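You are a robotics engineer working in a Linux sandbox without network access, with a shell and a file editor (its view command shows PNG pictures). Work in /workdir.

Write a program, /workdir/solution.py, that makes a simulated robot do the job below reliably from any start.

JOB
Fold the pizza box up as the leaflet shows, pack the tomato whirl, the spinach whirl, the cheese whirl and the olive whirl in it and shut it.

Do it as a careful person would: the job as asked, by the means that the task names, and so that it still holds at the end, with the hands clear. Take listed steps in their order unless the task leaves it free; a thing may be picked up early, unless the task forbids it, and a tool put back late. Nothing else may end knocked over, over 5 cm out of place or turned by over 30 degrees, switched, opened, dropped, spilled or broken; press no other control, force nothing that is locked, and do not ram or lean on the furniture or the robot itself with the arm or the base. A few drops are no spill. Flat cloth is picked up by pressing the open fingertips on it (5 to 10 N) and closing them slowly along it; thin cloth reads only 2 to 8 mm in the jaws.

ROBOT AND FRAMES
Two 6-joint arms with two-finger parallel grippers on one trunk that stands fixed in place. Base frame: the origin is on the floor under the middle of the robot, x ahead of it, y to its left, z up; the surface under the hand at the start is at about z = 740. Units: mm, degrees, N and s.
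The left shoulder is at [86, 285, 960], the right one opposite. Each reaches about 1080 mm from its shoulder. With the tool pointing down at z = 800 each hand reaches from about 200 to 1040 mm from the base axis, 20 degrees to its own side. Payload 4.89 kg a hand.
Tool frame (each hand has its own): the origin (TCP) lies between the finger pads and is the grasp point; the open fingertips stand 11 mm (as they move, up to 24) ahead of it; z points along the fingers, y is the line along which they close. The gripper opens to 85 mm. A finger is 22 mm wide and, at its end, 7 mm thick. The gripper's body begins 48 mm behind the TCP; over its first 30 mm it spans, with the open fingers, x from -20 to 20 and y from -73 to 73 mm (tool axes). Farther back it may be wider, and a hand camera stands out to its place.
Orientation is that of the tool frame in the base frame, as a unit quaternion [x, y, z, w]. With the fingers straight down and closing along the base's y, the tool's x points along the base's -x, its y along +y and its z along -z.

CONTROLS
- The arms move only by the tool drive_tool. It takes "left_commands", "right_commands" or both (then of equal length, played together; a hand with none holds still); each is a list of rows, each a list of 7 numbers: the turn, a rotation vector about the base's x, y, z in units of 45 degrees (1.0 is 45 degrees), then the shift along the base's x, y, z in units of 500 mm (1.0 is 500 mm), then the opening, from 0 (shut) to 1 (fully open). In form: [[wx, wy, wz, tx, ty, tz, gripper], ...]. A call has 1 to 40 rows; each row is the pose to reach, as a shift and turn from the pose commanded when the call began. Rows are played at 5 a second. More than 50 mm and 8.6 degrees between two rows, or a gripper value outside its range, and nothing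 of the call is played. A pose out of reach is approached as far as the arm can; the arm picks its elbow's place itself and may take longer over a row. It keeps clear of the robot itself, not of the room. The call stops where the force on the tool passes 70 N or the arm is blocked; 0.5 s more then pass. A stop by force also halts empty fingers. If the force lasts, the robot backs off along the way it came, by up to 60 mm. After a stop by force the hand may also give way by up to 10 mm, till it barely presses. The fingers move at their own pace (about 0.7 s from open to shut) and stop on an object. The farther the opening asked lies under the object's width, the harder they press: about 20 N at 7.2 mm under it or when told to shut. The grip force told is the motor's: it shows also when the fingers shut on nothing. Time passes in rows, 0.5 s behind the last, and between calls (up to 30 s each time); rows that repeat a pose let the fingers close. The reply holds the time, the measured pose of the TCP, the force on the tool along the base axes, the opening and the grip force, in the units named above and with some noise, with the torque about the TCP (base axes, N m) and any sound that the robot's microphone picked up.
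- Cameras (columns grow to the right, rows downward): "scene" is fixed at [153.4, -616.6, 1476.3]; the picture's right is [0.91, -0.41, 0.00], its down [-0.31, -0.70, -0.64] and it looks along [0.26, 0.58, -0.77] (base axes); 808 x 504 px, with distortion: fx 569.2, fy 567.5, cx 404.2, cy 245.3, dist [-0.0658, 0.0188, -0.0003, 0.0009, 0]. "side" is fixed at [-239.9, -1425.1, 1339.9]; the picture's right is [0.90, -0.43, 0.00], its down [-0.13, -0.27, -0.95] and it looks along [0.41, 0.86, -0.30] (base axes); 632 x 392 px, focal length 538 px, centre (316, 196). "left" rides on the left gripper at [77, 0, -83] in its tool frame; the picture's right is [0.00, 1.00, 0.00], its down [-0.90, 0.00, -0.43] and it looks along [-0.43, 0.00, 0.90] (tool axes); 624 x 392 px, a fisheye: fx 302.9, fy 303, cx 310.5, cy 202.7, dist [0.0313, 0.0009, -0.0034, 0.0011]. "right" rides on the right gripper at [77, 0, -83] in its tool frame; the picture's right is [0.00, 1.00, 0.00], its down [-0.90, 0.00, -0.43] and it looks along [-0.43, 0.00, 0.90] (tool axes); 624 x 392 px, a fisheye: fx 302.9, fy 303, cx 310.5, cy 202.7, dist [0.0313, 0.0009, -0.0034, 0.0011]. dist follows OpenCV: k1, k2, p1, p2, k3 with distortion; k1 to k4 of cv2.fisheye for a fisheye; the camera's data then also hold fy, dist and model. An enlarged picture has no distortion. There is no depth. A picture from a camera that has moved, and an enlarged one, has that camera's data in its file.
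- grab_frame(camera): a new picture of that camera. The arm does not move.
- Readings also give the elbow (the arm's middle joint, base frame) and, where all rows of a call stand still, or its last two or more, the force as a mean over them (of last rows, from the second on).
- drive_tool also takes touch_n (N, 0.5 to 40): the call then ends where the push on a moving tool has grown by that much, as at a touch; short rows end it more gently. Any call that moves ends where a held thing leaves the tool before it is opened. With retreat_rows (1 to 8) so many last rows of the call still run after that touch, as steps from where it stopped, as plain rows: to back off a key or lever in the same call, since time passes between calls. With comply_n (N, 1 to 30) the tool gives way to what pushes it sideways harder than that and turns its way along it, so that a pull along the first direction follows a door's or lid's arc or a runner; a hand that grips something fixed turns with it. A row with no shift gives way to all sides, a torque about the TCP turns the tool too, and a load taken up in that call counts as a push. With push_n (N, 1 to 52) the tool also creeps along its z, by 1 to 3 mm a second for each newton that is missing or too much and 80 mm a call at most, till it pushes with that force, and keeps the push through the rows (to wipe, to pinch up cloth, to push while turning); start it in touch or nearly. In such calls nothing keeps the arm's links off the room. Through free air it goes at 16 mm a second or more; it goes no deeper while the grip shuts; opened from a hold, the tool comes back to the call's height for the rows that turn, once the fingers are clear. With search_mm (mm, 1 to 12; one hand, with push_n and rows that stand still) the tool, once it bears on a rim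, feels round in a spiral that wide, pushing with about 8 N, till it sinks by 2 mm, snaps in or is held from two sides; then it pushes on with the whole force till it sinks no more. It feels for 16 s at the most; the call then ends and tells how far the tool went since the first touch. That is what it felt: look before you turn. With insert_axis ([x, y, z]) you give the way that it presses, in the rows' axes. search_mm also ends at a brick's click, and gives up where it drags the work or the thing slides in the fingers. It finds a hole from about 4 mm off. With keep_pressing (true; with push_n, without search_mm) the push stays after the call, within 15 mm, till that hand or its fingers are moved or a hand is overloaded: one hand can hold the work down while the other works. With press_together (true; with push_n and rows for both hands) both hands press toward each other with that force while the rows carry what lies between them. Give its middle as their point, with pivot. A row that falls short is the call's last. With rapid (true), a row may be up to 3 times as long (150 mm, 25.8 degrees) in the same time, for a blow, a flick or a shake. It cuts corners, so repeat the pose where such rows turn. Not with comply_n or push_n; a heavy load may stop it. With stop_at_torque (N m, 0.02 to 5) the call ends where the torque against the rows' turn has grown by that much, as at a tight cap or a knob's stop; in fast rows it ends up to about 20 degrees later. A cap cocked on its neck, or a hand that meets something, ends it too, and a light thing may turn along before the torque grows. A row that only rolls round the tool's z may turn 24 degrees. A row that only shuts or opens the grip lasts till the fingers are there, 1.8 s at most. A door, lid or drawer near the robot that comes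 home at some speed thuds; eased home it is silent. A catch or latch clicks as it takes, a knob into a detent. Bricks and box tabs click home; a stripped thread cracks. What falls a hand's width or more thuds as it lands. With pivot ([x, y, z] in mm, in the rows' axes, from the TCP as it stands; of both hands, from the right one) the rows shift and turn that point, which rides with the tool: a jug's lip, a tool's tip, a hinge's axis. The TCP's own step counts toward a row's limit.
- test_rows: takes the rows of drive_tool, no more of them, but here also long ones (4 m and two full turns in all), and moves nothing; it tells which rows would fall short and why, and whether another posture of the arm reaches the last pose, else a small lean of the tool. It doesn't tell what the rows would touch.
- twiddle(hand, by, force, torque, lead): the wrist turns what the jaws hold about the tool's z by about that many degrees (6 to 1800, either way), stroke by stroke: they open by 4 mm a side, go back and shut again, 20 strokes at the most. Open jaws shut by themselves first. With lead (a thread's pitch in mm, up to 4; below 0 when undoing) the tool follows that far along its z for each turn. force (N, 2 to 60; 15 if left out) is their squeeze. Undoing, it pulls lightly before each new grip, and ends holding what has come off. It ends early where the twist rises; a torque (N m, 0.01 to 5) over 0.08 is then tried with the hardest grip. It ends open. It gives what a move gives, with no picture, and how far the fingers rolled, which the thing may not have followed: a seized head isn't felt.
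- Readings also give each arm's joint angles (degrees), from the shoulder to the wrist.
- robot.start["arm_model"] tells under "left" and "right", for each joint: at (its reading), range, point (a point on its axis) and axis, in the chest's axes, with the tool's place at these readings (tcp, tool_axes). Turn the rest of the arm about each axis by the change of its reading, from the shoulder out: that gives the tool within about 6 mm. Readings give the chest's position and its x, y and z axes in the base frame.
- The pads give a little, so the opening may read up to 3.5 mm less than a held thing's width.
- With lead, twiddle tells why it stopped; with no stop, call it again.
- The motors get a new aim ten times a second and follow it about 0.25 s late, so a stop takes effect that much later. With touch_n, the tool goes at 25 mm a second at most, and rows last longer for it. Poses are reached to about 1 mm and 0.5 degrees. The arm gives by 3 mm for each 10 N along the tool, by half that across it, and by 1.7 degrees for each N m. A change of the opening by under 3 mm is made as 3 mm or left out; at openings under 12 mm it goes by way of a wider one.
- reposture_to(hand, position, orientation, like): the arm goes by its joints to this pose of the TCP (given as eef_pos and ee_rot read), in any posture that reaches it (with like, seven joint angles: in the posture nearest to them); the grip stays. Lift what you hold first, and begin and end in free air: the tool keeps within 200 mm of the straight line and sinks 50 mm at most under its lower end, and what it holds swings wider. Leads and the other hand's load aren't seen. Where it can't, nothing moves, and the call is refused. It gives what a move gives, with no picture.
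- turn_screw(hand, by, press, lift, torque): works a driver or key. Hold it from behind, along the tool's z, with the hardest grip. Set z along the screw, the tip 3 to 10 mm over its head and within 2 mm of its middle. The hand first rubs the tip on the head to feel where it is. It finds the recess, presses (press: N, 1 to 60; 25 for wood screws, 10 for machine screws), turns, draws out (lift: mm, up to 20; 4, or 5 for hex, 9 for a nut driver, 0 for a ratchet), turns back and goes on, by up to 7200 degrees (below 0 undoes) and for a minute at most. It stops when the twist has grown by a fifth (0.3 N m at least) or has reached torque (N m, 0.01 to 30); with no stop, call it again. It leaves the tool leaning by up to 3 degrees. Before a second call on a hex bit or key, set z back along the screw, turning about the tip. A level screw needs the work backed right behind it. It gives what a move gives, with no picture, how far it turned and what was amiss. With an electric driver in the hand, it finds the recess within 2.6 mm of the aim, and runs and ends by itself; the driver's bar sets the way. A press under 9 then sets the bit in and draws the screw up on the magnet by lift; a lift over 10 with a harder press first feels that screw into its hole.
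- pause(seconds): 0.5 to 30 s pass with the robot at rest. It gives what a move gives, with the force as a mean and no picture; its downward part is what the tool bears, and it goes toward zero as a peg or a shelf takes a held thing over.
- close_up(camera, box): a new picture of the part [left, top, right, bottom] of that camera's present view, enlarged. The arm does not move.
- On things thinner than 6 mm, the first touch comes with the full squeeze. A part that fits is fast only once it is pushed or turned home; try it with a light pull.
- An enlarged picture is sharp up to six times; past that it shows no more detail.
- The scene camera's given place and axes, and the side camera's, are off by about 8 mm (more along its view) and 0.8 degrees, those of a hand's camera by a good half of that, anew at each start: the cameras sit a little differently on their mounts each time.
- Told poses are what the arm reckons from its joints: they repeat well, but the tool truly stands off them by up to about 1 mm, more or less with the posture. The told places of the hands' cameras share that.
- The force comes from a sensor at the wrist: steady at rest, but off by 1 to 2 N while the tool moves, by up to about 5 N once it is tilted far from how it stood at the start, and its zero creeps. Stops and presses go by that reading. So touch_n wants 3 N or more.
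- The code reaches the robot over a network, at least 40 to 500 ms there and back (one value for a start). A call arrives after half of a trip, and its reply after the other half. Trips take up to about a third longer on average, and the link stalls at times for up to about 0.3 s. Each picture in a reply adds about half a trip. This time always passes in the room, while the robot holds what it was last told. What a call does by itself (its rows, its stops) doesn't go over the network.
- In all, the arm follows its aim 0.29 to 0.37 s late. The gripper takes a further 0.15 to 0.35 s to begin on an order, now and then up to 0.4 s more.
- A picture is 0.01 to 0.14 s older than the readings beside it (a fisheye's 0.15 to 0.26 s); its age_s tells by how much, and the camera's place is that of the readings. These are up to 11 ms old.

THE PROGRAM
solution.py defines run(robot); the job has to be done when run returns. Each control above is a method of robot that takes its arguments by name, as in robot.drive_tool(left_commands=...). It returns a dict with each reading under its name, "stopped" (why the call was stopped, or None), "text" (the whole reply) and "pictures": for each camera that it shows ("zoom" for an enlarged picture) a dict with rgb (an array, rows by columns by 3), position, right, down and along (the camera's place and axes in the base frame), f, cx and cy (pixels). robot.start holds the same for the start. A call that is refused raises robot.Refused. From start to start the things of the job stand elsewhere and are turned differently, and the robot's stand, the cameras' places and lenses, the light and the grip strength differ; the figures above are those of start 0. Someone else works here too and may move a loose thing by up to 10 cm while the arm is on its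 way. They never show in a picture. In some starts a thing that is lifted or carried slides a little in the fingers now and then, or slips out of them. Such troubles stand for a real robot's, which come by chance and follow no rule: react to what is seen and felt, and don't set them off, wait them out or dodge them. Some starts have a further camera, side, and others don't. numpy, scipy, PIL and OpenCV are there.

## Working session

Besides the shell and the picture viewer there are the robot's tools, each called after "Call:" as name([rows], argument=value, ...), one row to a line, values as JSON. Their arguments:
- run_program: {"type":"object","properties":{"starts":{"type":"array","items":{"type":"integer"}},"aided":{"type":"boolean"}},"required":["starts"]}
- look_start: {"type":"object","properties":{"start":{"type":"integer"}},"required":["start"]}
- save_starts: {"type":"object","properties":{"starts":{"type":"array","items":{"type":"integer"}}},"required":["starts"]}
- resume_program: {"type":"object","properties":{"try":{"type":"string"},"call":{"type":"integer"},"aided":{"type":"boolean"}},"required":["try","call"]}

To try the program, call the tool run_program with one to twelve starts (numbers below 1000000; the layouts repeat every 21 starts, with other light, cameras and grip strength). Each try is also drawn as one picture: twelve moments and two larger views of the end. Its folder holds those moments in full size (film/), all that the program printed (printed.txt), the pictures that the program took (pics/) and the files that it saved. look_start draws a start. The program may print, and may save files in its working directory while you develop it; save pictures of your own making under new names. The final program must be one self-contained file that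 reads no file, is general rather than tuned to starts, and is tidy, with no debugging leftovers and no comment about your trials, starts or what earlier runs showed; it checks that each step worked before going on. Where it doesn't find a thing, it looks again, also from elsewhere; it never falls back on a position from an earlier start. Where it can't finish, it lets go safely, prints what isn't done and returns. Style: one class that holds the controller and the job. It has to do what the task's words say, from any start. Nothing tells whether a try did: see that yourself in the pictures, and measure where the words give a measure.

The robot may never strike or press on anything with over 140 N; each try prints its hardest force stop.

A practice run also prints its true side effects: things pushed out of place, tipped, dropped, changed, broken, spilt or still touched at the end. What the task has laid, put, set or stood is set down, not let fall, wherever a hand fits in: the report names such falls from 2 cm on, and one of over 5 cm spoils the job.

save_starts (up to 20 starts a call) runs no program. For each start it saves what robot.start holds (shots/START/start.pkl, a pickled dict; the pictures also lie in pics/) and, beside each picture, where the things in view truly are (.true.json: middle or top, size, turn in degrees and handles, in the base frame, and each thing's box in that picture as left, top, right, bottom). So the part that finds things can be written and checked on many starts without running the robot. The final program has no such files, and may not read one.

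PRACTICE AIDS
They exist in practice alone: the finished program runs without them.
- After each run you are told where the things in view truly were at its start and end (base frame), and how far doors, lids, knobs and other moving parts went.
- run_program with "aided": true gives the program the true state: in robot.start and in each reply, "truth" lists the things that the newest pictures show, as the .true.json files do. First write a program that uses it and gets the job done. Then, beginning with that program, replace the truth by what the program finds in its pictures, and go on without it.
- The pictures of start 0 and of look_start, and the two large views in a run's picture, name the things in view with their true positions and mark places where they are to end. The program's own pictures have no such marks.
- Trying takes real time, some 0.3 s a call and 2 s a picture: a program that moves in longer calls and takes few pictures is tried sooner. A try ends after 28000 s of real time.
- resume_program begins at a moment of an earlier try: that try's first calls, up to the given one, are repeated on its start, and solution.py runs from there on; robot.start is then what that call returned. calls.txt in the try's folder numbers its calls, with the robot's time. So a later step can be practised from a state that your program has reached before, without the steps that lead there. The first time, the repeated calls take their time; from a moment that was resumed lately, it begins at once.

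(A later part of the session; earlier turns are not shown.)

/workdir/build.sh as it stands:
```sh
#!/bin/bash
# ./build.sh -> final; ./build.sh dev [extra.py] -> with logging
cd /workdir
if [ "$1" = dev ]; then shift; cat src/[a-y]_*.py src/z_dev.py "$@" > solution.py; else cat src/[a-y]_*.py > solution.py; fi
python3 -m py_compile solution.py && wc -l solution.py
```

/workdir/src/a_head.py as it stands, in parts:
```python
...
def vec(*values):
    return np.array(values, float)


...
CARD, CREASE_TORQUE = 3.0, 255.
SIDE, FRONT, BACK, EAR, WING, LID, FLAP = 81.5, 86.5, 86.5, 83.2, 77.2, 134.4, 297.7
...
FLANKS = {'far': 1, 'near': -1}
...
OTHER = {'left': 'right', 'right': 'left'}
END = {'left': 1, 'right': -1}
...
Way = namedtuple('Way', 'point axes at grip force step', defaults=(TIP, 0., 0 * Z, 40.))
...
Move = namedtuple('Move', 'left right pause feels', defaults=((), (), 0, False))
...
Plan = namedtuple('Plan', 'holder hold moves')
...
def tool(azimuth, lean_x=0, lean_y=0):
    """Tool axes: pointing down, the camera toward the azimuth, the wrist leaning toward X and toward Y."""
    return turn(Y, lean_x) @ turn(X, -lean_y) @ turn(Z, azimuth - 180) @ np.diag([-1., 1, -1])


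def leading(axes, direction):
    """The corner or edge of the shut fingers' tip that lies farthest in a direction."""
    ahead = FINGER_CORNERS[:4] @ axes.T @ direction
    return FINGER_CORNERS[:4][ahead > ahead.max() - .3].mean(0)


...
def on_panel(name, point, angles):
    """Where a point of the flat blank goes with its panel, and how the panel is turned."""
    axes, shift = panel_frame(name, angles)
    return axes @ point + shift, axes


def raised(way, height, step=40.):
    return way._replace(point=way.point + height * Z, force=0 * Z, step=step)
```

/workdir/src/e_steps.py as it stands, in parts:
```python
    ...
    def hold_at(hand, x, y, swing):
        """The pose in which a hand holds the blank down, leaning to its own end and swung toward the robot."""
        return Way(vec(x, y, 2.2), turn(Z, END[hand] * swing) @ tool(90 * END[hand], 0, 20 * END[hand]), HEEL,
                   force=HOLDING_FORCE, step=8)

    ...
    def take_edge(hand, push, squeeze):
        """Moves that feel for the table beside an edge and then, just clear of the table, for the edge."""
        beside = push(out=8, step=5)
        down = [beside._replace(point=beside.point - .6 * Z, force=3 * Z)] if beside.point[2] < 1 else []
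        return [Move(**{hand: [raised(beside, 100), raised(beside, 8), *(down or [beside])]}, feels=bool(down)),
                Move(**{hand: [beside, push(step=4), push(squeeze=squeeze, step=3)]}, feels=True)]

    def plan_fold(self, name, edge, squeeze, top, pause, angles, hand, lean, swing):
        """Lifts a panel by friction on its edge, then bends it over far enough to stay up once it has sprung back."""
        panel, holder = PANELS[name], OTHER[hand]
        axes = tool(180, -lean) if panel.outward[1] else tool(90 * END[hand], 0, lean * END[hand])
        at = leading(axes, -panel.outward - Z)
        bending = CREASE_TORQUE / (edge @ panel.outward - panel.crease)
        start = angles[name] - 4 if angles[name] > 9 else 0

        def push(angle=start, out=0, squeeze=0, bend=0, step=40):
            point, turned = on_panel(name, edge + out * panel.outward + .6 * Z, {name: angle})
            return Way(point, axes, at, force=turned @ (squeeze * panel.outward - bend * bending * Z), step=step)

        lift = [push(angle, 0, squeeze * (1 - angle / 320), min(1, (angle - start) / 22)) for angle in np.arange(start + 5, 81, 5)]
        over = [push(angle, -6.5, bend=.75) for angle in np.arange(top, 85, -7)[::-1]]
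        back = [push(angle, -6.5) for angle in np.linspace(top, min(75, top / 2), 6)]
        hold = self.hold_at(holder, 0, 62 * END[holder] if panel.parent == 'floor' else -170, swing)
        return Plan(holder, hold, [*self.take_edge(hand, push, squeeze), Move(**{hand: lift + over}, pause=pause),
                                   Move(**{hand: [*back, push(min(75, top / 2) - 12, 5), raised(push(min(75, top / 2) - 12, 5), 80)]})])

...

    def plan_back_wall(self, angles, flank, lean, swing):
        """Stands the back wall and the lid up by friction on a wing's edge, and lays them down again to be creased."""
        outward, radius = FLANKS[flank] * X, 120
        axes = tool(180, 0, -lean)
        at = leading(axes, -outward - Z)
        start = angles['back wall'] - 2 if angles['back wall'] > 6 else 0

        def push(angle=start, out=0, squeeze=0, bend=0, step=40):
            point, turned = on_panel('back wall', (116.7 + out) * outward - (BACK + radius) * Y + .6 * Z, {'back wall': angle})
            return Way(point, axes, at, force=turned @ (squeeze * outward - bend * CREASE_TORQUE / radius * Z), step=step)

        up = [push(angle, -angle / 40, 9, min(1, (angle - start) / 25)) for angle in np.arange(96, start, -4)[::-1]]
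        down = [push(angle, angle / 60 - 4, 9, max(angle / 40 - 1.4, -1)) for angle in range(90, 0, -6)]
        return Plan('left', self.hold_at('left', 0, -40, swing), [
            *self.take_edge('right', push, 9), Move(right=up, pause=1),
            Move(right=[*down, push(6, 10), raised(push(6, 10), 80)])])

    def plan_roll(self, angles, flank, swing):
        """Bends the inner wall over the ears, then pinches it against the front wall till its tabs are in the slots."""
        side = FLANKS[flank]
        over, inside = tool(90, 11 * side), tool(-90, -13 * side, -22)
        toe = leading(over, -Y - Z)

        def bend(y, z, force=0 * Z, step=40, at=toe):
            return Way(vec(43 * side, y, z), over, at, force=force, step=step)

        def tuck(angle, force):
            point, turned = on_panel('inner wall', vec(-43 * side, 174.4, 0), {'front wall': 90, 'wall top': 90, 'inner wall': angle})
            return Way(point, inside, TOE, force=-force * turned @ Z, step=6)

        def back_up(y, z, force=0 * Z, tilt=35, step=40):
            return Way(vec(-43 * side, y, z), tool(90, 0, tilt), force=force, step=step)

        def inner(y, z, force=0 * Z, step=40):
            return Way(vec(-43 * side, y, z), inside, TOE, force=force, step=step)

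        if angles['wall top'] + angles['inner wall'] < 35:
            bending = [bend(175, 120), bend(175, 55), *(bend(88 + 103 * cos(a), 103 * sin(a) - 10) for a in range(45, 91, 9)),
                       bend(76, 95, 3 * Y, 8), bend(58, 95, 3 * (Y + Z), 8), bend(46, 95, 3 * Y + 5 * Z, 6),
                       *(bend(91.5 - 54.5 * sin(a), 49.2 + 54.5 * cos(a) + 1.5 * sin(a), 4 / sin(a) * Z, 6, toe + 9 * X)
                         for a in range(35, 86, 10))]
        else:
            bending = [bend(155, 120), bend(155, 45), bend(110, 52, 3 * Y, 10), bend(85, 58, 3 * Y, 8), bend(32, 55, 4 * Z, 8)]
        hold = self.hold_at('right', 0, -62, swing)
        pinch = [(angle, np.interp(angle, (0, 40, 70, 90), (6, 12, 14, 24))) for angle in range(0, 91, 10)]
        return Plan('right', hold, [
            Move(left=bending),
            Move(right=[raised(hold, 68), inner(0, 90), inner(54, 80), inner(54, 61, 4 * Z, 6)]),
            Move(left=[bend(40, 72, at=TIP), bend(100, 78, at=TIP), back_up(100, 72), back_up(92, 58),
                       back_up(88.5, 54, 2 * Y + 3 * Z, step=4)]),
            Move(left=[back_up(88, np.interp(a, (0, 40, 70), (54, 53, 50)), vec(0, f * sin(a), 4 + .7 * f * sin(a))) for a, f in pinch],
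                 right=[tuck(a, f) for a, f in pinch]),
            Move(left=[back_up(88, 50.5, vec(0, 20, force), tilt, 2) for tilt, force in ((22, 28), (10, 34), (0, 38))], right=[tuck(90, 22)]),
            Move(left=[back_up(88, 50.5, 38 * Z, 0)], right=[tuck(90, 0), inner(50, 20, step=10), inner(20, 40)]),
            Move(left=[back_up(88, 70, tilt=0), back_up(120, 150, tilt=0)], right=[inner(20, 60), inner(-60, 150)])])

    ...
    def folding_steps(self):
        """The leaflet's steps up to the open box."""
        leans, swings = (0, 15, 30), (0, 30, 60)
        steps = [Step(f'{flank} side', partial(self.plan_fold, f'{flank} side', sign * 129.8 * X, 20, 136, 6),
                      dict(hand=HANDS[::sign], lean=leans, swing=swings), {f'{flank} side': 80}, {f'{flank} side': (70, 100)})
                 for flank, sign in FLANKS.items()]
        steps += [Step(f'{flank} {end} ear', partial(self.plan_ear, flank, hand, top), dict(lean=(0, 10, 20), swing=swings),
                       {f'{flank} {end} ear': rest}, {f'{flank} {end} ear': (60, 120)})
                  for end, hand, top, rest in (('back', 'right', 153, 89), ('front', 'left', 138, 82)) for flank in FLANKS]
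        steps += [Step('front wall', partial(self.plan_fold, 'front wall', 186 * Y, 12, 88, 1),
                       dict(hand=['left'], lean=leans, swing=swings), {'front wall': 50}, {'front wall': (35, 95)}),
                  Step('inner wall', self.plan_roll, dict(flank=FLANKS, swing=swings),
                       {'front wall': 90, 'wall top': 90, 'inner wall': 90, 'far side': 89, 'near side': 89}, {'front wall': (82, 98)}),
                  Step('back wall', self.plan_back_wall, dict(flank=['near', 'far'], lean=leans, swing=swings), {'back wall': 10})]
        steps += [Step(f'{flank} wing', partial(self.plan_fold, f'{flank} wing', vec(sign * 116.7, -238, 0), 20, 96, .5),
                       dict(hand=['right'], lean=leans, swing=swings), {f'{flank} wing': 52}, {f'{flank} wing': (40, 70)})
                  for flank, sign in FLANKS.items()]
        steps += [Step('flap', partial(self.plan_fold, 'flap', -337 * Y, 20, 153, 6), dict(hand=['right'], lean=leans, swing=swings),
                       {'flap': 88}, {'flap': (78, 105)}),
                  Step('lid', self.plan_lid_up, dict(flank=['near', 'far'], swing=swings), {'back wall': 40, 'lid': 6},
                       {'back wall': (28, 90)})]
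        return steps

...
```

```bash
cd /workdir; python3 - <<'EOF'
s = open('src/e_steps.py').read()
a, b = s.index('    def plan_back_wall('), s.index('    def plan_roll(')
s = s[:a] + '''    def plan_wall(self, name, hand, width, radius, top, down_to, angles, flank, lean, swing):
        """Stands the front or the back wall up by friction on a side edge of what hangs on it, and lets it down again."""
        holder, end, outward = OTHER[hand], END[hand], FLANKS[flank] * X
        axes = tool(180, 0, end * lean)
        at = leading(axes, -outward - Z)
        start = angles[name] - 3 if angles[name] > 8 else 0

        def push(angle=start, out=0, squeeze=0, bend=0, step=40):
            point, turned = on_panel(name, (width + out) * outward + (FRONT + radius) * end * Y + .6 * Z, {name: angle})
            return Way(point, axes, at, force=turned @ (squeeze * outward - bend * CREASE_TORQUE / radius * Z), step=step)

        up = [push(angle, -angle / 45, 10, min(1, (angle - start) / 25)) for angle in np.arange(top, start, -4)[::-1]]
        down = [push(angle, angle / 60 - 3.5, 10, max(angle / 40 - 1.4, -1)) for angle in np.arange(down_to, top, 6)[::-1]]
        return Plan(holder, self.hold_at(holder, 0, 36 * end, swing), [
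            *self.take_edge(hand, push, 10), Move(**{hand: up}, pause=2),
            Move(**{hand: [*down, push(down_to, 10), raised(push(down_to, 10), 80)]})])

''' + s[b:]
s = s.replace("""partial(self.plan_fold, 'front wall', 186 * Y, 12, 88, 1),
                       dict(hand=['left'], lean=leans, swing=swings)""", """partial(self.plan_wall, 'front wall', 'left', 77, 85, 92, 55),
                       dict(flank=['near', 'far'], lean=leans, swing=swings)""")
s = s.replace("self.plan_back_wall, ", "partial(self.plan_wall, 'back wall', 'right', 116.7, 120, 96, 6),\n                       ")
s = s.replace("edge, squeeze, top, pause, angles", "edge, top, pause, angles").replace(" 20, 136, 6)", " 136, 6)").replace(" 20, 96, .5)", " 96, .5)").replace(" 20, 153, 6)", " 153, 6)")
s = s.replace("push(angle, 0, squeeze * (1 - angle / 320), min", "push(angle, 0, 20 - angle / 16, min").replace("*self.take_edge(hand, push, squeeze), Move(**{hand: lift + over}", "*self.take_edge(hand, push, 20), Move(**{hand: lift + over}")
s = s.replace("(6, 12, 14, 24)", "(6, 12, 14, 17)")
s = s.replace("""            Move(left=[back_up(88, 50.5, vec(0, 20, force), tilt, 2) for tilt, force in ((22, 28), (10, 34), (0, 38))], right=[tuck(90, 22)]),
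            Move(left=[back_up(88, 50.5, 38 * Z, 0)], right=[tuck(90, 0), inner(50, 20, step=10), inner(20, 40)]),
""", """            Move(left=[back_up(88, 50.5, vec(0, 16, force), tilt, 2) for tilt, force in ((22, 26), (12, 34))], right=[tuck(90, 19)]),
            Move(left=[back_up(88, 50.5, 32 * Z, 12)], right=[tuck(90, 0), inner(50, 20, step=10), inner(20, 40)]),
            Move(left=[back_up(88, 51, 36 * Z, 0)]),
""")
open('src/e_steps.py', 'w').write(s)
EOF
./build.sh dev
```

```text
1116 solution.py
```

Call:
run_program(starts=[5,15,7,0], aided=true)

```text
start 5: the program ran to its end; ended at 627 s after 266 calls; force stops 0; side effects: none; picture: runs/046_start5/film.png
truly, at the start (base frame, mm): pizza box middle [621.0, -59.0, 741.0], turned 176.0 degrees; tomato whirl middle [577.0, 349.0, 761.0], turned 125.0 degrees; pizza box inside top [621.0, -61.0, 743.0], turned 176.0 degrees; spinach whirl middle [626.0, 279.0, 761.0], turned -165.0 degrees; cheese whirl middle [651.0, 401.0, 761.0], turned -95.0 degrees; olive whirl middle [700.0, 330.0, 761.0], turned -25.0 degrees; cooling board middle [638.0, 340.0, 745.0], turned 125.0 degrees; pizza box right side middle [516.0, -52.0, 741.0], turned to 0.0 degrees (shut 90.0, open 0.0); pizza box right back ear middle [509.0, -162.0, 741.0], turned to 0.0 degrees (shut 90.0, open 0.0); pizza box back wall middle [614.0, -170.0, 741.0], turned to -0.0 degrees (shut 90.0, open 0.0); pizza box right front ear middle [524.0, 60.0, 741.0], turned to -0.0 degrees (shut 90.0, open 0.0); pizza box front wall middle [629.0, 51.0, 741.0], turned to -0.0 degrees (shut 90.0, open 0.0); pizza box wall top middle [631.0, 78.0, 741.0], turned to -0.0 degrees (shut 90.0, open 0.0); pizza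 box left side middle [727.0, -67.0, 741.0], turned to 0.0 degrees (shut 90.0, open 0.0); pizza box inner wall middle [633.0, 105.0, 741.0], turned to 0.0 degrees (shut 90.0, open 0.0); pizza box left back ear middle [719.0, -177.0, 741.0], turned to 0.0 degrees (shut 90.0, open 0.0)
truly, at the end (base frame, mm): pizza box middle [503.0, -1.0, 741.0], turned 179.0 degrees; tomato whirl middle [535.0, -36.0, 754.0], turned 95.0 degrees; pizza box inside top [503.0, -2.0, 743.0], turned 179.0 degrees; spinach whirl middle [468.0, -34.0, 754.0], turned 150.0 degrees; cheese whirl middle [536.0, 30.0, 754.0], turned -125.0 degrees; olive whirl middle [470.0, 32.0, 754.0], turned -69.0 degrees; pizza box wall top middle [504.0, 83.0, 790.0], turned to 88.5 degrees (shut 90.0, open 0.0); cooling board middle [638.0, 340.0, 745.0], turned 125.0 degrees; pizza box right front ear middle [452.0, 84.0, 766.0], turned to 89.6 degrees (shut 90.0, open 0.0); pizza box right back ear middle [446.0, -83.0, 766.0], turned to 90.0 degrees (shut 90.0, open 0.0); pizza box back wall middle [501.0, -87.0, 766.0], turned to 90.5 degrees (shut 90.0, open 0.0); pizza box front wall middle [504.0, 86.0, 766.0], turned to 89.4 degrees (shut 90.0, open 0.0); pizza box inner wall middle [504.0, 79.0, 766.0], turned to 90.6 degrees (shut 90.0, open 0.0); pizza box lid flap middle [504.0, 75.0, 763.0], turned to 91.5 degrees (shut 90.0, open 0.0); pizza box left back ear middle [556.0, -85.0, 766.0], turned to 90.0 degrees (shut 90.0, open 0.0); pizza box left front ear middle [557.0, 82.0, 766.0], turned to 89.6 degrees (shut 90.0, open 0.0)
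truly, parts that move: pizza box right side turns from 90 (shut) to 0 (open) degrees: 0 at the start, 0 to 137.5 on the way, 89.4 at the end; pizza box right back ear turns from 90 (shut) to 0 (open) degrees: 0 at the start, -6.2 to 153.1 on the way, 90 at the end; pizza box back wall turns from 90 (shut) to 0 (open) degrees: -0 at the start, -0.5 to 90.5 on the way, 90.5 at the end; pizza box right front ear turns from 90 (shut) to 0 (open) degrees: -0 at the start, -6.2 to 138.6 on the way, 89.6 at the end; pizza box front wall turns from 90 (shut) to 0 (open) degrees: -0 at the start, -0.1 to 91.7 on the way, 89.4 at the end; pizza box wall top turns from 90 (shut) to 0 (open) degrees: -0 at the start, -0 to 88.8 on the way, 88.5 at the end; pizza box left side turns from 90 (shut) to 0 (open) degrees: 0 at the start, 0 to 137.1 on the way, 89.4 at the end; pizza box inner wall turns from 90 (shut) to 0 (open) degrees: 0 at the start, 0 to 112 on the way, 90.6 at the end
 #228 l [-0.3 -0.  -0.1] [-0.7 -1.2 -0.6] o60.0 g0.0  [ 1.1 -0.4 -0.3]
 whirls#230 cheese [ 3.  -2.1] spinach [ 1.5 -2.1] tomato [ 0.5 -3.1]
 whirls#232 olive [ 1.1 -1. ] cheese [3.1 7. ]
STEP olive #232 hand=left azimuth=180 lean=0 turned=45 t547
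  #234 l [0.1 0.2 0.4] [ 0.2 -0.6  0.2] o68.4 g0.1  
  #235 l [-0.2  0.1  1.3] [-0.6 -0.2  4. ] o48.0 g3.1  
  #236 l [-0.1  0.1  0.2] [ 0.  -0.8 -0.8] o47.5 g2.3  
  #237 l [ 0.1 -0.   0.7] [-0.4 -0.7  0.1] o47.5 g2.1 bw=41 fs=89 fbe=90 ns=89 nfe=90 nbe=90 [ 1.1 -0.4 -0.3]
  #238 l [-0.2  0.1  0.5] [-0.7 -0.5 -0.3] o47.5 g2.4  [ 1.1 -0.4 -0.3]
  #239 l [-0.5  0.3  0.2] [ 0.2 -0.4  0.2] o60.0 g0.0  [ 1.1 -0.4 -0.3]
 whirls#241 olive [ 0.6 -2.5] cheese [ 3.6 -2.5] spinach [ 2.1 -2.5] tomato [ 1.1 -3.5]
 fit#244 0.97 [502.2  -1.4  -2. ] err [-0.2  0.2 -0.3] fw=90/89 wt=91/88 iw=90/91 bw=39/? lid=13/11 fla=90/89 fs=90/89 ffe=81/90 fbe=88/? fw=48/? ns=90/89 nfe=81/90 nbe=88/? nw=51/49 t570
STEP wings in #244 far=right lean=12 t570
  #246 l [-0.2  0.2 -0.2] [ 0.8 -1.7  0.4] r [-0.2  0.7 -0.2] [-1.5 -0.5  0.2]  [-0.1  0.2 -0.2]
  #247 l [0.4 0.5 0.3] [-6.2 -2.1 -0.8] r [ 0.4  0.3 -0.2] [ 5.1 -0.7  0.7] bw=39 fw=94 nw=102 [ 0.9 -0.3  0.1]
  #248 l [0.8 0.4 0.4] [-5.3 -1.8  0.5] r [-0.8  0.4  0.4] [ 3.7 -0.6  0.8] wt=88 lid=41 ffe=90 [ 2.5 -3.4 -0.6]
  #249 l [0.6 0.2 0.6] [-3.9 -2.2 -0.2] r [-0.7  0.1  0.2] [3.8 0.  1. ] iw=91 lid=60 [ 2.2 -1.1 -1. ]
  #250 l [ 0.8 -0.1  0.4] [-3.9 -1.7  0.3] r [-0.3  0.2  0.3] [3.1 0.4 1.2] lid=66 [ 1.8 -0.4 -1.3]
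  #251 l [-0.2  0.5  0.5] [-0.4 -1.6 -0.3] r [ 0.6 -0.1 -0.1] [-1.3  0.1 -0.2] fbe=90 fw=87 nw=87 [-0.5 -0.1 -1. ]
 fit#254 0.97 [502.8  -0.9  -1.3] err [ 0.2  0.4 -0.3] fw=89/89 wt=91/88 iw=90/91 bw=87/88 lid=66/66 fla=91/89 fs=90/? ffe=81/? fbe=88/90 fw=87/87 ns=90/? nfe=81/? nbe=88/90 nw=83/87 t595
STEP lid shut #254 lean=0 t595
  #256 l [-0.2  0.1 -0.9] [ 0.9 -2.9  8.9] r [0.3 0.2 0.3] [-0.5 -0.2 -0.3] fs=89 [ 0.2  0.4 -0.3]
  #257 r [ 0.1 -0.3 -0.7] [-0.3 -0.1  2.7] lid=75 fla=101 [ 0.3 -0.  -0.1]
  #258 r [-0.2 -0.6 -0.6] [-1.1 -3.   3.6] lid=82 [ 0.1 -0.2 -0.5]
  #259 l [-0.2 -0.1 -0.2] [ 0.6 -2.2  0.6] bw=90 fla=95 ns=89 [ 0.2 -0.3 -0.3]
  #261 r [-0.1 -0.2 -2.2] [-0.1 -1.1  9.7] lid=92 fla=92 [ 0.2 -0.3 -0.3]
  #262 r [ 0.1  0.1 -0.2] [-0.2 -0.1 -0.3] ffe=90 nfe=90 [ 0.1 -0.2 -0.5]
 fit#265 0.98 [502.7  -0.9  -1.3] err [-0.  -0.3 -0.3] fw=89/89 wt=91/88 iw=90/91 bw=90/90 lid=88/92 fla=90/92 fs=90/? ffe=81/90 fbe=88/? fw=87/? ns=90/? nfe=81/90 nbe=88/90 nw=84/88 t623

start 15: the program ran to its end; ended at 714 s after 260 calls; force stops 0; side effects: none; picture: runs/046_start15/film.png
truly, at the start (base frame, mm): pizza box middle [842.0, -36.0, 741.0], turned 178.0 degrees; tomato whirl middle [840.0, 342.0, 761.0], turned 32.0 degrees; pizza box inside top [842.0, -37.0, 743.0], turned 178.0 degrees; spinach whirl middle [767.0, 296.0, 761.0], turned 102.0 degrees; cheese whirl middle [888.0, 266.0, 761.0], turned 172.0 degrees; olive whirl middle [815.0, 220.0, 761.0], turned -118.0 degrees; pizza box right back ear middle [733.0, -142.0, 741.0], turned to 0.0 degrees (shut 90.0, open 0.0); pizza box right side middle [736.0, -32.0, 741.0], turned to 0.0 degrees (shut 90.0, open 0.0); pizza box right lid wing middle [739.0, -252.0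, 741.0], turned to 0.0 degrees (shut 90.0, open 0.0); cooling board middle [828.0, 281.0, 745.0], turned 32.0 degrees; pizza box right front ear middle [740.0, 80.0, 741.0], turned to -0.0 degrees (shut 90.0, open 0.0); pizza box back wall middle [838.0, -146.0, 741.0], turned to -0.0 degrees (shut 90.0, open 0.0); pizza box lid middle [834.0, -252.0, 741.0], turned to 0.0 degrees (shut 90.0, open 0.0)
truly, at the end (base frame, mm): pizza box middle [763.0, -78.0, 741.0], turned 174.0 degrees; tomato whirl middle [793.0, -115.0, 754.0], turned -12.0 degrees; pizza box inside top [763.0, -80.0, 743.0], turned 174.0 degrees; spinach whirl middle [727.0, -108.0, 754.0], turned 58.0 degrees; cheese whirl middle [800.0, -49.0, 754.0], turned 128.0 degrees; olive whirl middle [734.0, -42.0, 754.0], turned -160.0 degrees; pizza box right back ear middle [700.0, -156.0, 766.0], turned to 90.0 degrees (shut 90.0, open 0.0)
truly, parts that move: pizza box right back ear turns from 90 (shut) to 0 (open) degrees: 0 at the start, -5.7 to 153.6 on the way, 90 at the end; pizza box right side turns from 90 (shut) to 0 (open) degrees: 0 at the start, 0 to 137.3 on the way, 89.4 at the end; pizza box right lid wing turns from 90 (shut) to 0 (open) degrees: 0 at the start, -0.8 to 107.2 on the way, 87.8 at the end; pizza box right front ear turns from 90 (shut) to 0 (open) degrees: -0 at the start, -5.7 to 138.1 on the way, 89.6 at the end; pizza box back wall turns from 90 (shut) to 0 (open) degrees: -0 at the start, -0.2 to 90.5 on the way, 90.5 at the end; pizza box lid turns from 90 (shut) to 0 (open) degrees: 0 at the start, -2.8 to 91.8 on the way, 91.8 at the end; pizza box front wall turns from 90 (shut) to 0 (open) degrees: -0 at the start, -0.1 to 93.1 on the way, 89.4 at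 the end; pizza box wall top turns from 90 (shut) to 0 (open) degrees: -0 at the start, -0 to 89.1 on the way, 88.8 at the end
 0.3  1.2 -0.3] o59.5 g0.1  [ 1.3 -0.2 -0.1]
 whirls#224 tomato [ 1.6 -4. ] cheese [ 2.6 -2.5] olive [1.6 2.5] spinach [ 3.1 -4.5]
 whirls#226 olive [ 2.  -1.7] cheese [-0.  -2.2] tomato [-1.   3.8] spinach [2.  3.3]
STEP olive #226 hand=left azimuth=180 lean=0 turned=45 t619
  #228 l [ 0.5 -0.2  0.1] [0.5 0.3 0.1] o68.5 g0.1  [ 1.1 -0.2 -0.2]
  #229 l [ 0.4 -0.2 -0.2] [ 0.6  0.6 -0.1] o48.0 g2.0  [ 1.1 -0.2 -0.2]
  #230 l [ 0.1 -0.2 -0.2] [0.9 0.4 0.1] o48.0 g2.3  [ 1.1 -0.2 -0.2]
  #231 l [ 0.1 -0.1 -0.3] [ 0.2  0.3 -0.4] o48.0 g2.0 bw=40 fbe=90 nbe=90 [ 1.3 -0.2 -0.1]
  #232 l [ 0.3 -0.1 -0.4] [ 0.5  0.2 -0.1] o48.3 g2.5  [ 1.3 -0.2 -0.1]
  #233 l [ 0.1 -0.1 -0.2] [-0.1  0.8 -0.4] o60.8 g0.0  [ 1.3 -0.2 -0.1]
 whirls#235 tomato [ 1.4 -3.1] cheese [ 2.4 -3.1] olive [ 0.9 -2.1] spinach [ 2.9 -5.1]
 fit#238 0.96 [761.7 -80.2  -6.8] err [-0.3  0.  -0.1] fw=89/89 wt=90/89 iw=90/90 bw=40/? lid=11/11 fla=90/89 fs=90/89 ffe=80/90 fbe=89/? fw=52/? ns=90/89 nfe=80/90 nbe=87/? nw=55/54 t646
STEP wings in #238 far=right lean=36 t646
  #240 l [0.4 0.2 0.2] [0.4 2.6 0.7] r [0.5 0.6 0.1] [ 0.3  0.9 -0.4]  [-0.1  0.1  0.1]
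  #241 l [1.  0.8 0.1] [-5.   2.8  1. ] r [0.  0.7 0.6] [ 6.5  0.8 -1.1] fw=93 nw=106 [ 0.8 -0.2  0.3]
  #242 l [2.1 0.5 0.4] [-3.8  3.1  1.4] r [-0.7  0.5  1.1] [3.8 0.5 0.5] wt=89 iw=90 lid=33 fw=91 [ 3.7 -3.2 -0.4]
  #243 l [1.4 0.9 0.1] [-2.7  3.2  0.8] r [-0.7  0.3  0.9] [3.3 0.6 0.6] lid=54 ffe=90 [ 3.7 -2.6 -0.8]
  #244 l [1.9 0.4 0. ] [-2.8  2.3  1.3] r [-0.7  0.3  0.9] [4.  1.3 0. ] lid=60 [ 3.4 -2.2 -1.2]
  #245 l [ 0.1  0.5 -0.5] [0.9 2.1 0. ] r [ 0.2  0.3 -0.1] [ 0.   1.3 -1.6] fbe=90 fw=87 nw=87 [-1.3 -1.6 -0.8]
 fit#248 0.96 [763.1 -78.1  -5.7] err [0.1 0.6 0.3] fw=90/89 wt=90/89 iw=90/90 bw=89/90 lid=60/60 fla=89/89 fs=90/? ffe=84/? fbe=89/90 fw=88/87 ns=89/? nfe=82/? nbe=87/90 nw=82/87 t674
STEP lid shut #248 lean=0 t674
  #250 l [-0.4  0.  -1.1] [0.6 1.3 8.4] r [0.3 0.6 0.6] [-0.2  0.6 -0.4] ns=89 [0.1 0.4 0.3]
  #251 r [ 0.2  0.5 -0.2] [0.9 0.4 2.3] lid=74 fla=99 fs=89 [0.1 0.4 0.3]
  #252 r [0.  0.1 0.2] [ 1.3 -0.4  2.8] lid=81 [0.1 0.4 0.3]
  #253 l [-0.6  0.5 -0.2] [0.9 1.4 0.3] bw=90 fla=96 ns=89 [0.1 0.5 0.3]
  #255 r [-0.1  0.2 -2.7] [-0.2 -0.3  7.4] lid=92 fla=92 ffe=90 [0.1 0.2 0.3]
  #256 r [0.1 0.6 0.4] [-0.3  0.5 -0.9] nfe=90 [0.2 0.  0.5]
 fit#259 0.97 [763.1 -78.2  -5.7] err [0.1 0.2 0.2] fw=88/89 wt=90/89 iw=90/90 bw=88/90 lid=89/92 fla=89/92 fs=90/? ffe=84/90 fbe=89/? fw=88/? ns=89/? nfe=82/90 nbe=85/90 nw=83/88 t707

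start 7: the program crashed; ended at 444 s after 179 calls; force stops 2, the hardest at 70 N; side effects: none; picture: runs/046_start7/film.png
truly, at the start (base frame, mm): pizza box middle [703.0, -394.0, 741.0], turned 155.0 degrees; tomato whirl middle [935.0, -159.0, 761.0], turned -77.0 degrees; pizza box inside top [702.0, -396.0, 743.0], turned 155.0 degrees; spinach whirl middle [915.0, -75.0, 761.0], turned -7.0 degrees; cheese whirl middle [847.0, -180.0, 761.0], turned 63.0 degrees; olive whirl middle [827.0, -96.0, 761.0], turned 133.0 degrees; pizza box right back ear middle [560.0, -449.0, 741.0], turned to 0.0 degrees (shut 90.0, open 0.0); pizza box right side middle [607.0, -349.0, 741.0], turned to 0.0 degrees (shut 90.0, open 0.0); pizza box right lid wing middle [522.0, -552.0, 741.0], turned to 0.0 degrees (shut 90.0, open 0.0); pizza box back wall middle [655.0, -495.0, 741.0], turned to -0.0 degrees (shut 90.0, open 0.0); pizza box lid middle [610.0, -590.0, 741.0], turned to 0.0 degrees (shut 90.0, open 0.0); pizza box right front ear middle [655.0, -248.0, 741.0], turned to -0.0 degrees (shut 90.0, open 0.0); pizza box left back ear middle [751.0, -539.0, 741.0], turned to 0.0 degrees (shut 90.0, open 0.0); pizza box lid flap middle [567.0, -681.0, 741.0], turned to 0.0 degrees (shut 90.0, open 0.0); pizza box front wall middle [750.0, -294.0, 741.0], turned to -0.0 degrees (shut 90.0, open 0.0); pizza box left lid wing middle [695.0, -634.0, 741.0], turned to 0.0 degrees (shut 90.0, open 0.0)
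truly, at the end (base frame, mm): pizza box middle [578.0, -293.0, 742.0], turned 149.0 degrees; tomato whirl middle [935.0, -159.0, 761.0], turned -77.0 degrees; pizza box inside top [577.0, -294.0, 743.0], turned 149.0 degrees; spinach whirl middle [915.0, -75.0, 761.0], turned -7.0 degrees; cheese whirl middle [847.0, -180.0, 761.0], turned 63.0 degrees; olive whirl middle [827.0, -96.0, 761.0], turned 133.0 degrees; pizza box wall top middle [620.0, -221.0, 790.0], turned to 89.4 degrees (shut 90.0, open 0.0); pizza box inner wall middle [618.0, -224.0, 766.0], turned to 89.7 degrees (shut 90.0, open 0.0); pizza box front wall middle [622.0, -218.0, 766.0], turned to 89.4 degrees (shut 90.0, open 0.0); pizza box right front ear middle [575.0, -194.0, 766.0], turned to 89.6 degrees (shut 90.0, open 0.0); pizza box left front ear middle [666.0, -247.0, 766.0], turned to 89.6 degrees (shut 90.0, open 0.0); pizza box lid middle [468.0, -479.0, 741.0], turned to 0.0 degrees (shut 90.0, open 0.0); pizza box right side middle [507.0, -251.0, 766.0], turned to 89.2 degrees (shut 90.0, open 0.0); pizza box right back ear middle [488.0, -336.0, 766.0], turned to 89.8 degrees (shut 90.0, open 0.0); pizza box back wall middle [522.0, -388.0, 742.0], turned to -0.0 degrees (shut 90.0, open 0.0); pizza box right lid wing middle [384.0, -433.0, 742.0], turned to 0.6 degrees (shut 90.0, open 0.0)
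truly, parts that move: pizza box right back ear turns from 90 (shut) to 0 (open) degrees: 0 at the start, -7.9 to 153.6 on the way, 89.8 at the end; pizza box right side turns from 90 (shut) to 0 (open) degrees: 0 at the start, 0 to 138.3 on the way, 89.2 at the end; pizza box right lid wing turns from 90 (shut) to 0 (open) degrees: 0 at the start, -0.1 to 0.7 on the way, 0.6 at the end; pizza box back wall turns from 90 (shut) to 0 (open) degrees: -0 at the start, -0.7 to 0.8 on the way, -0 at the end; pizza box lid turns from 90 (shut) to 0 (open) degrees: 0 at the start, -0.5 to 0.3 on the way, 0 at the end; pizza box right front ear turns from 90 (shut) to 0 (open) degrees: -0 at the start, -7.9 to 141.3 on the way, 89.6 at the end; pizza box left back ear turns from 90 (shut) to 0 (open) degrees: 0 at the start, -5 to 151.6 on the way, 88.7 at the end; pizza box lid flap turns from 90 (shut) to 0 (open) degrees: 0 at the start, 0 to 0.2 on the way, 0.2 at the end
mit at 70 N (the readings are from after the stop); the commanded pose is now the measured one
  #154 r [ 0.4 -0.8  1.3] [0.9 0.4 1.3]  [-0.6 -0.4 -0.3]
near wing: stopped in row 6 (right hand): the force on the tool passed its limit at 70 N (the readings are from after the stop); the commanded pose is now the measured one
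 fit#158 0.98 [ 576.5 -292.4  -30.7] err [-0.6 -1.1 -0.1] fw=90/89 wt=94/90 iw=90/90 fs=91/? ffe=85/90 fbe=88/? fw=52/? ns=89/89 nfe=86/90 nbe=88/90 t397
STEP near wing #158 hand=right lean=0 swing=30 t397
 fit#161 0.96 [ 577.2 -292.6  -30.7] err [ 0.2 -1.2 -0.1] fw=90/? wt=94/90 iw=90/? fs=91/89 ffe=85/? fbe=90/89 fw=52/50 ns=87/89 nfe=86/? nbe=88/90 nw=-1/1 t401
  #162 l [-1.9  0.1 -0.3] [-3.8  0.4 52.4] iw=90 [ 0.2 -1.2 -0.1]
 fit#164 0.95 [ 576.8 -292.   -30.7] err [-0.2 -0.6 -0.1] fw=90/? wt=94/? iw=90/90 fs=92/89 ffe=85/? fbe=89/89 fw=52/50 ns=86/89 nfe=86/? nbe=88/90 t406
  #166 r [-0.4  0.  -0.1] [-1.5  0.2  6.1]  [-0.2 -0.6 -0.1]
  #167 r [7.5 0.3 2.2] [-3.9  0.9  4.6]  [-0.2 -0.6 -0.1]
  #169 r [ 1.6  0.  -0.8] [-1.   0.1 -0.2]  [-0.2 -0.6 -0.1]
  #170 r [-1.1  0.3 -1.2] [-1.   0.8 -1. ]  [-0.2 -0.6 -0.1]
 fit#173 0.94 [ 576.6 -292.4  -30.7] err [-0.4 -1.  -0.1] fw=90/? wt=94/? iw=90/90 fs=92/89 ffe=85/? fbe=90/89 fw=52/50 ns=87/89 nfe=86/? nbe=88/90 t428
STEP near wing #173 hand=right lean=0 swing=30 t428
   >> stopped in row 6 (right hand): the force on the tool passed its limit at 70 N (the readings are from after the stop); the commanded pose is now the measured one
  #175 r [-1.8 -0.2  0.4] [-4.4 -0.2 -3.3]  [-1.3 -0.3 -0.3]
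near wing: stopped in row 6 (right hand): the force on the tool passed its limit at 70 N (the readings are from after the stop); the commanded pose is now the measured one
 fit#179 0.98 [ 577.4 -293.6  -30.7] err [-0.6 -1.  -0.1] fw=89/89 wt=94/89 iw=90/90 fs=91/? ffe=85/90 fbe=89/? fw=52/? ns=89/89 nfe=86/90 nbe=88/90 t442
Traceback (most recent call last):
  File "solution.py", line 1116, in run
    Dev(robot).do_job()
    ~~~~~~~~~~~~~~~~~^^
  File "solution.py", line 1008, in do_job
    self.work(step)
    ~~~~~~~~~^^^^^^
  File "solution.py", line 969, in work
    raise Trouble(f'{step.name}: it does not stay as it should')
<run_path>.Trouble: near wing: it does not stay as it should

start 0: the program crashed; ended at 364 s after 164 calls; force stops 3, the hardest at 76 N; side effects: none; picture: runs/046_start0/film.png
truly, at the start (base frame, mm): pizza box middle [422.0, -52.0, 741.0], turned 170.0 degrees; tomato whirl middle [551.0, 178.0, 761.0], turned -112.0 degrees; pizza box inside top [422.0, -54.0, 743.0], turned 170.0 degrees; spinach whirl middle [583.0, 257.0, 761.0], turned -42.0 degrees; cheese whirl middle [468.0, 212.0, 761.0], turned 28.0 degrees; olive whirl middle [500.0, 291.0, 761.0], turned 98.0 degrees; cooling board middle [525.0, 234.0, 745.0], turned -112.0 degrees; box leaflet middle [753.0, 12.0, 873.0], turned -91.0 degrees; pizza box left side middle [526.0, -71.0, 741.0], turned to 0.0 degrees (shut 90.0, open 0.0); pizza box left front ear middle [546.0, 39.0, 741.0], turned to -0.0 degrees (shut 90.0, open 0.0); pizza box left back ear middle [506.0, -180.0, 741.0], turned to 0.0 degrees (shut 90.0, open 0.0); pizza box front wall middle [442.0, 57.0, 741.0], turned to -0.0 degrees (shut 90.0, open 0.0); pizza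 box wall top middle [447.0, 84.0, 741.0], turned to -0.0 degrees (shut 90.0, open 0.0); pizza box inner wall middle [452.0, 110.0, 741.0], turned to 0.0 degrees (shut 90.0, open 0.0); pizza box back wall middle [402.0, -161.0, 741.0], turned to -0.0 degrees (shut 90.0, open 0.0); pizza box right side middle [318.0, -33.0, 741.0], turned to 0.0 degrees (shut 90.0, open 0.0)
truly, at the end (base frame, mm): pizza box middle [410.0, -274.0, 741.0], turned 177.0 degrees; tomato whirl middle [551.0, 178.0, 761.0], turned -112.0 degrees; pizza box inside top [410.0, -275.0, 743.0], turned 177.0 degrees; spinach whirl middle [583.0, 257.0, 761.0], turned -42.0 degrees; cheese whirl middle [468.0, 212.0, 761.0], turned 28.0 degrees; olive whirl middle [500.0, 291.0, 761.0], turned 98.0 degrees; pizza box inner wall middle [416.0, -166.0, 810.0], turned to 33.5 degrees (shut 90.0, open 0.0); pizza box wall top middle [417.0, -159.0, 784.0], turned to 21.3 degrees (shut 90.0, open 0.0); pizza box right front ear middle [358.0, -183.0, 770.0], turned to 81.5 degrees (shut 90.0, open 0.0); pizza box front wall middle [416.0, -173.0, 761.0], turned to 54.7 degrees (shut 90.0, open 0.0); pizza box left front ear middle [472.0, -189.0, 770.0], turned to 81.0 degrees (shut 90.0, open 0.0); pizza box right back ear middle [346.0, -353.0, 770.0], turned to 89.0 degrees (shut 90.0, open 0.0); pizza box back wall middle [403.0, -384.0, 741.0], turned to -0.0 degrees (shut 90.0, open 0.0); pizza box left back ear middle [464.0, -361.0, 770.0], turned to 88.6 degrees (shut 90.0, open 0.0); pizza box lid middle [397.0, -489.0, 741.0], turned to 0.0 degrees (shut 90.0, open 0.0); pizza box right side middle [325.0, -268.0, 765.0], turned to 80.4 degrees (shut 90.0, open 0.0)
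truly, parts that move: pizza box left side turns from 90 (shut) to 0 (open) degrees: 0 at the start, 0 to 137.1 on the way, 80.6 at the end; pizza box left front ear turns from 90 (shut) to 0 (open) degrees: -0 at the start, -5.4 to 138.5 on the way, 81 at the end; pizza box left back ear turns from 90 (shut) to 0 (open) degrees: 0 at the start, -5.4 to 153.5 on the way, 88.6 at the end; pizza box front wall turns from 90 (shut) to 0 (open) degrees: -0 at the start, -0 to 96.1 on the way, 54.7 at the end; pizza box wall top turns from 90 (shut) to 0 (open) degrees: -0 at the start, -0 to 40.8 on the way, 21.3 at the end; pizza box inner wall turns from 90 (shut) to 0 (open) degrees: 0 at the start, 0 to 64.1 on the way, 33.5 at the end; pizza box back wall turns from 90 (shut) to 0 (open) degrees: -0 at the start, -0.3 to 0.5 on the way, -0 at the end; pizza box right side turns from 90 (shut) to 0 (open) degrees: 0 at the start, 0 to 136.8 on the way, 80.4 at the end
 (the readings are from after the stop); the commanded pose is now the measured one
  #145 l [-1.  -1.4  0.2] [-1.1  0.2  1.1] r [  2.8 -26.9  39.8] [ 0.7 -3.1  6.8] iw=64 ffe=109 ns=84 nfe=104 [-4.7  5.1  0.7]
inner wall: stopped in row 10 (right hand): the force on the tool passed its limit at 75 N (the readings are from after the stop); the commanded pose is now the measured one
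 fit#149 0.36 [ 407.9 -221.    -2.3] err [ 1.3 37.3  0. ] fw=94/54 wt=-11/22 iw=41/34 fs=82/? ffe=82/81 fbe=88/89 ns=80/80 nfe=84/82 nbe=87/89 t328
 fit#149 0.97 [ 405.7 -258.    -2.2] err [-0.9  0.3  0.2] fw=56/54 wt=3/22 iw=50/34 fs=82/? ffe=82/81 fbe=88/89 ns=81/80 nfe=84/82 nbe=87/89 t328
STEP inner wall #149 flank=near swing=0 t328
 fit#152 0.96 [ 405.7 -258.9   -2.3] err [-0.9 -0.5  0.1] fw=56/54 wt=3/22 iw=51/34 fs=82/81 ffe=82/81 fbe=88/89 ns=81/80 nfe=84/82 nbe=88/89 t339
  #153 r [-2.3  0.9 -0.3] [-2.4  1.1 54.4]  [-0.9 -0.3  0.1]
 fit#155 0.89 [ 405.5 -259.    -2.3] err [-1.1 -0.4  0.1] fw=56/53 wt=3/? iw=51/34 fs=81/81 ffe=82/81 fbe=88/89 ns=81/80 nfe=84/81 nbe=88/89 t342
  #157 l [0.1 1.6 3.9] [ 0.5  8.9 13.1] fw=96 wt=32 iw=48 fs=77 ffe=120 ns=77 nfe=126 [-1.1 -0.2 -0.1]
  #158 r [-1.7  0.8  2.9] [-4.8 -0.5 21.2] wt=29 iw=56 nfe=123 [-1.1  1.  -0.1]
  #159 l [-0.4 -0.5 -2. ] [0.1 0.9 1.1]  [-1.5  1.2 -0.3]
   >> stopped in row 8 (right hand): the force on the tool passed its limit at 76 N (the readings are from after the stop); the commanded pose is now the measured one
  #160 l [ 0.1 -0.6  0.7] [0.1 0.1 0.8] r [  3.3 -28.   45.6] [ 0.8 -2.7  7.8] nfe=114 [-5.5  6.4  0.6]
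inner wall: stopped in row 8 (right hand): the force on the tool passed its limit at 76 N (the readings are from after the stop); the commanded pose is now the measured one
 fit#164 0.97 [ 409.1 -273.3   -3.3] err [-1.   0.4 -0. ] fw=57/55 wt=13/21 iw=40/34 fs=81/? ffe=82/81 fbe=88/89 ns=81/80 nfe=84/82 nbe=88/89 t364
Traceback (most recent call last):
  File "solution.py", line 1116, in run
    Dev(robot).do_job()
    ~~~~~~~~~~~~~~~~~^^
  File "solution.py", line 1008, in do_job
    self.work(step)
    ~~~~~~~~~^^^^^^
  File "solution.py", line 969, in work
    raise Trouble(f'{step.name}: it does not stay as it should')
<run_path>.Trouble: inner wall: it does not stay as it should
```

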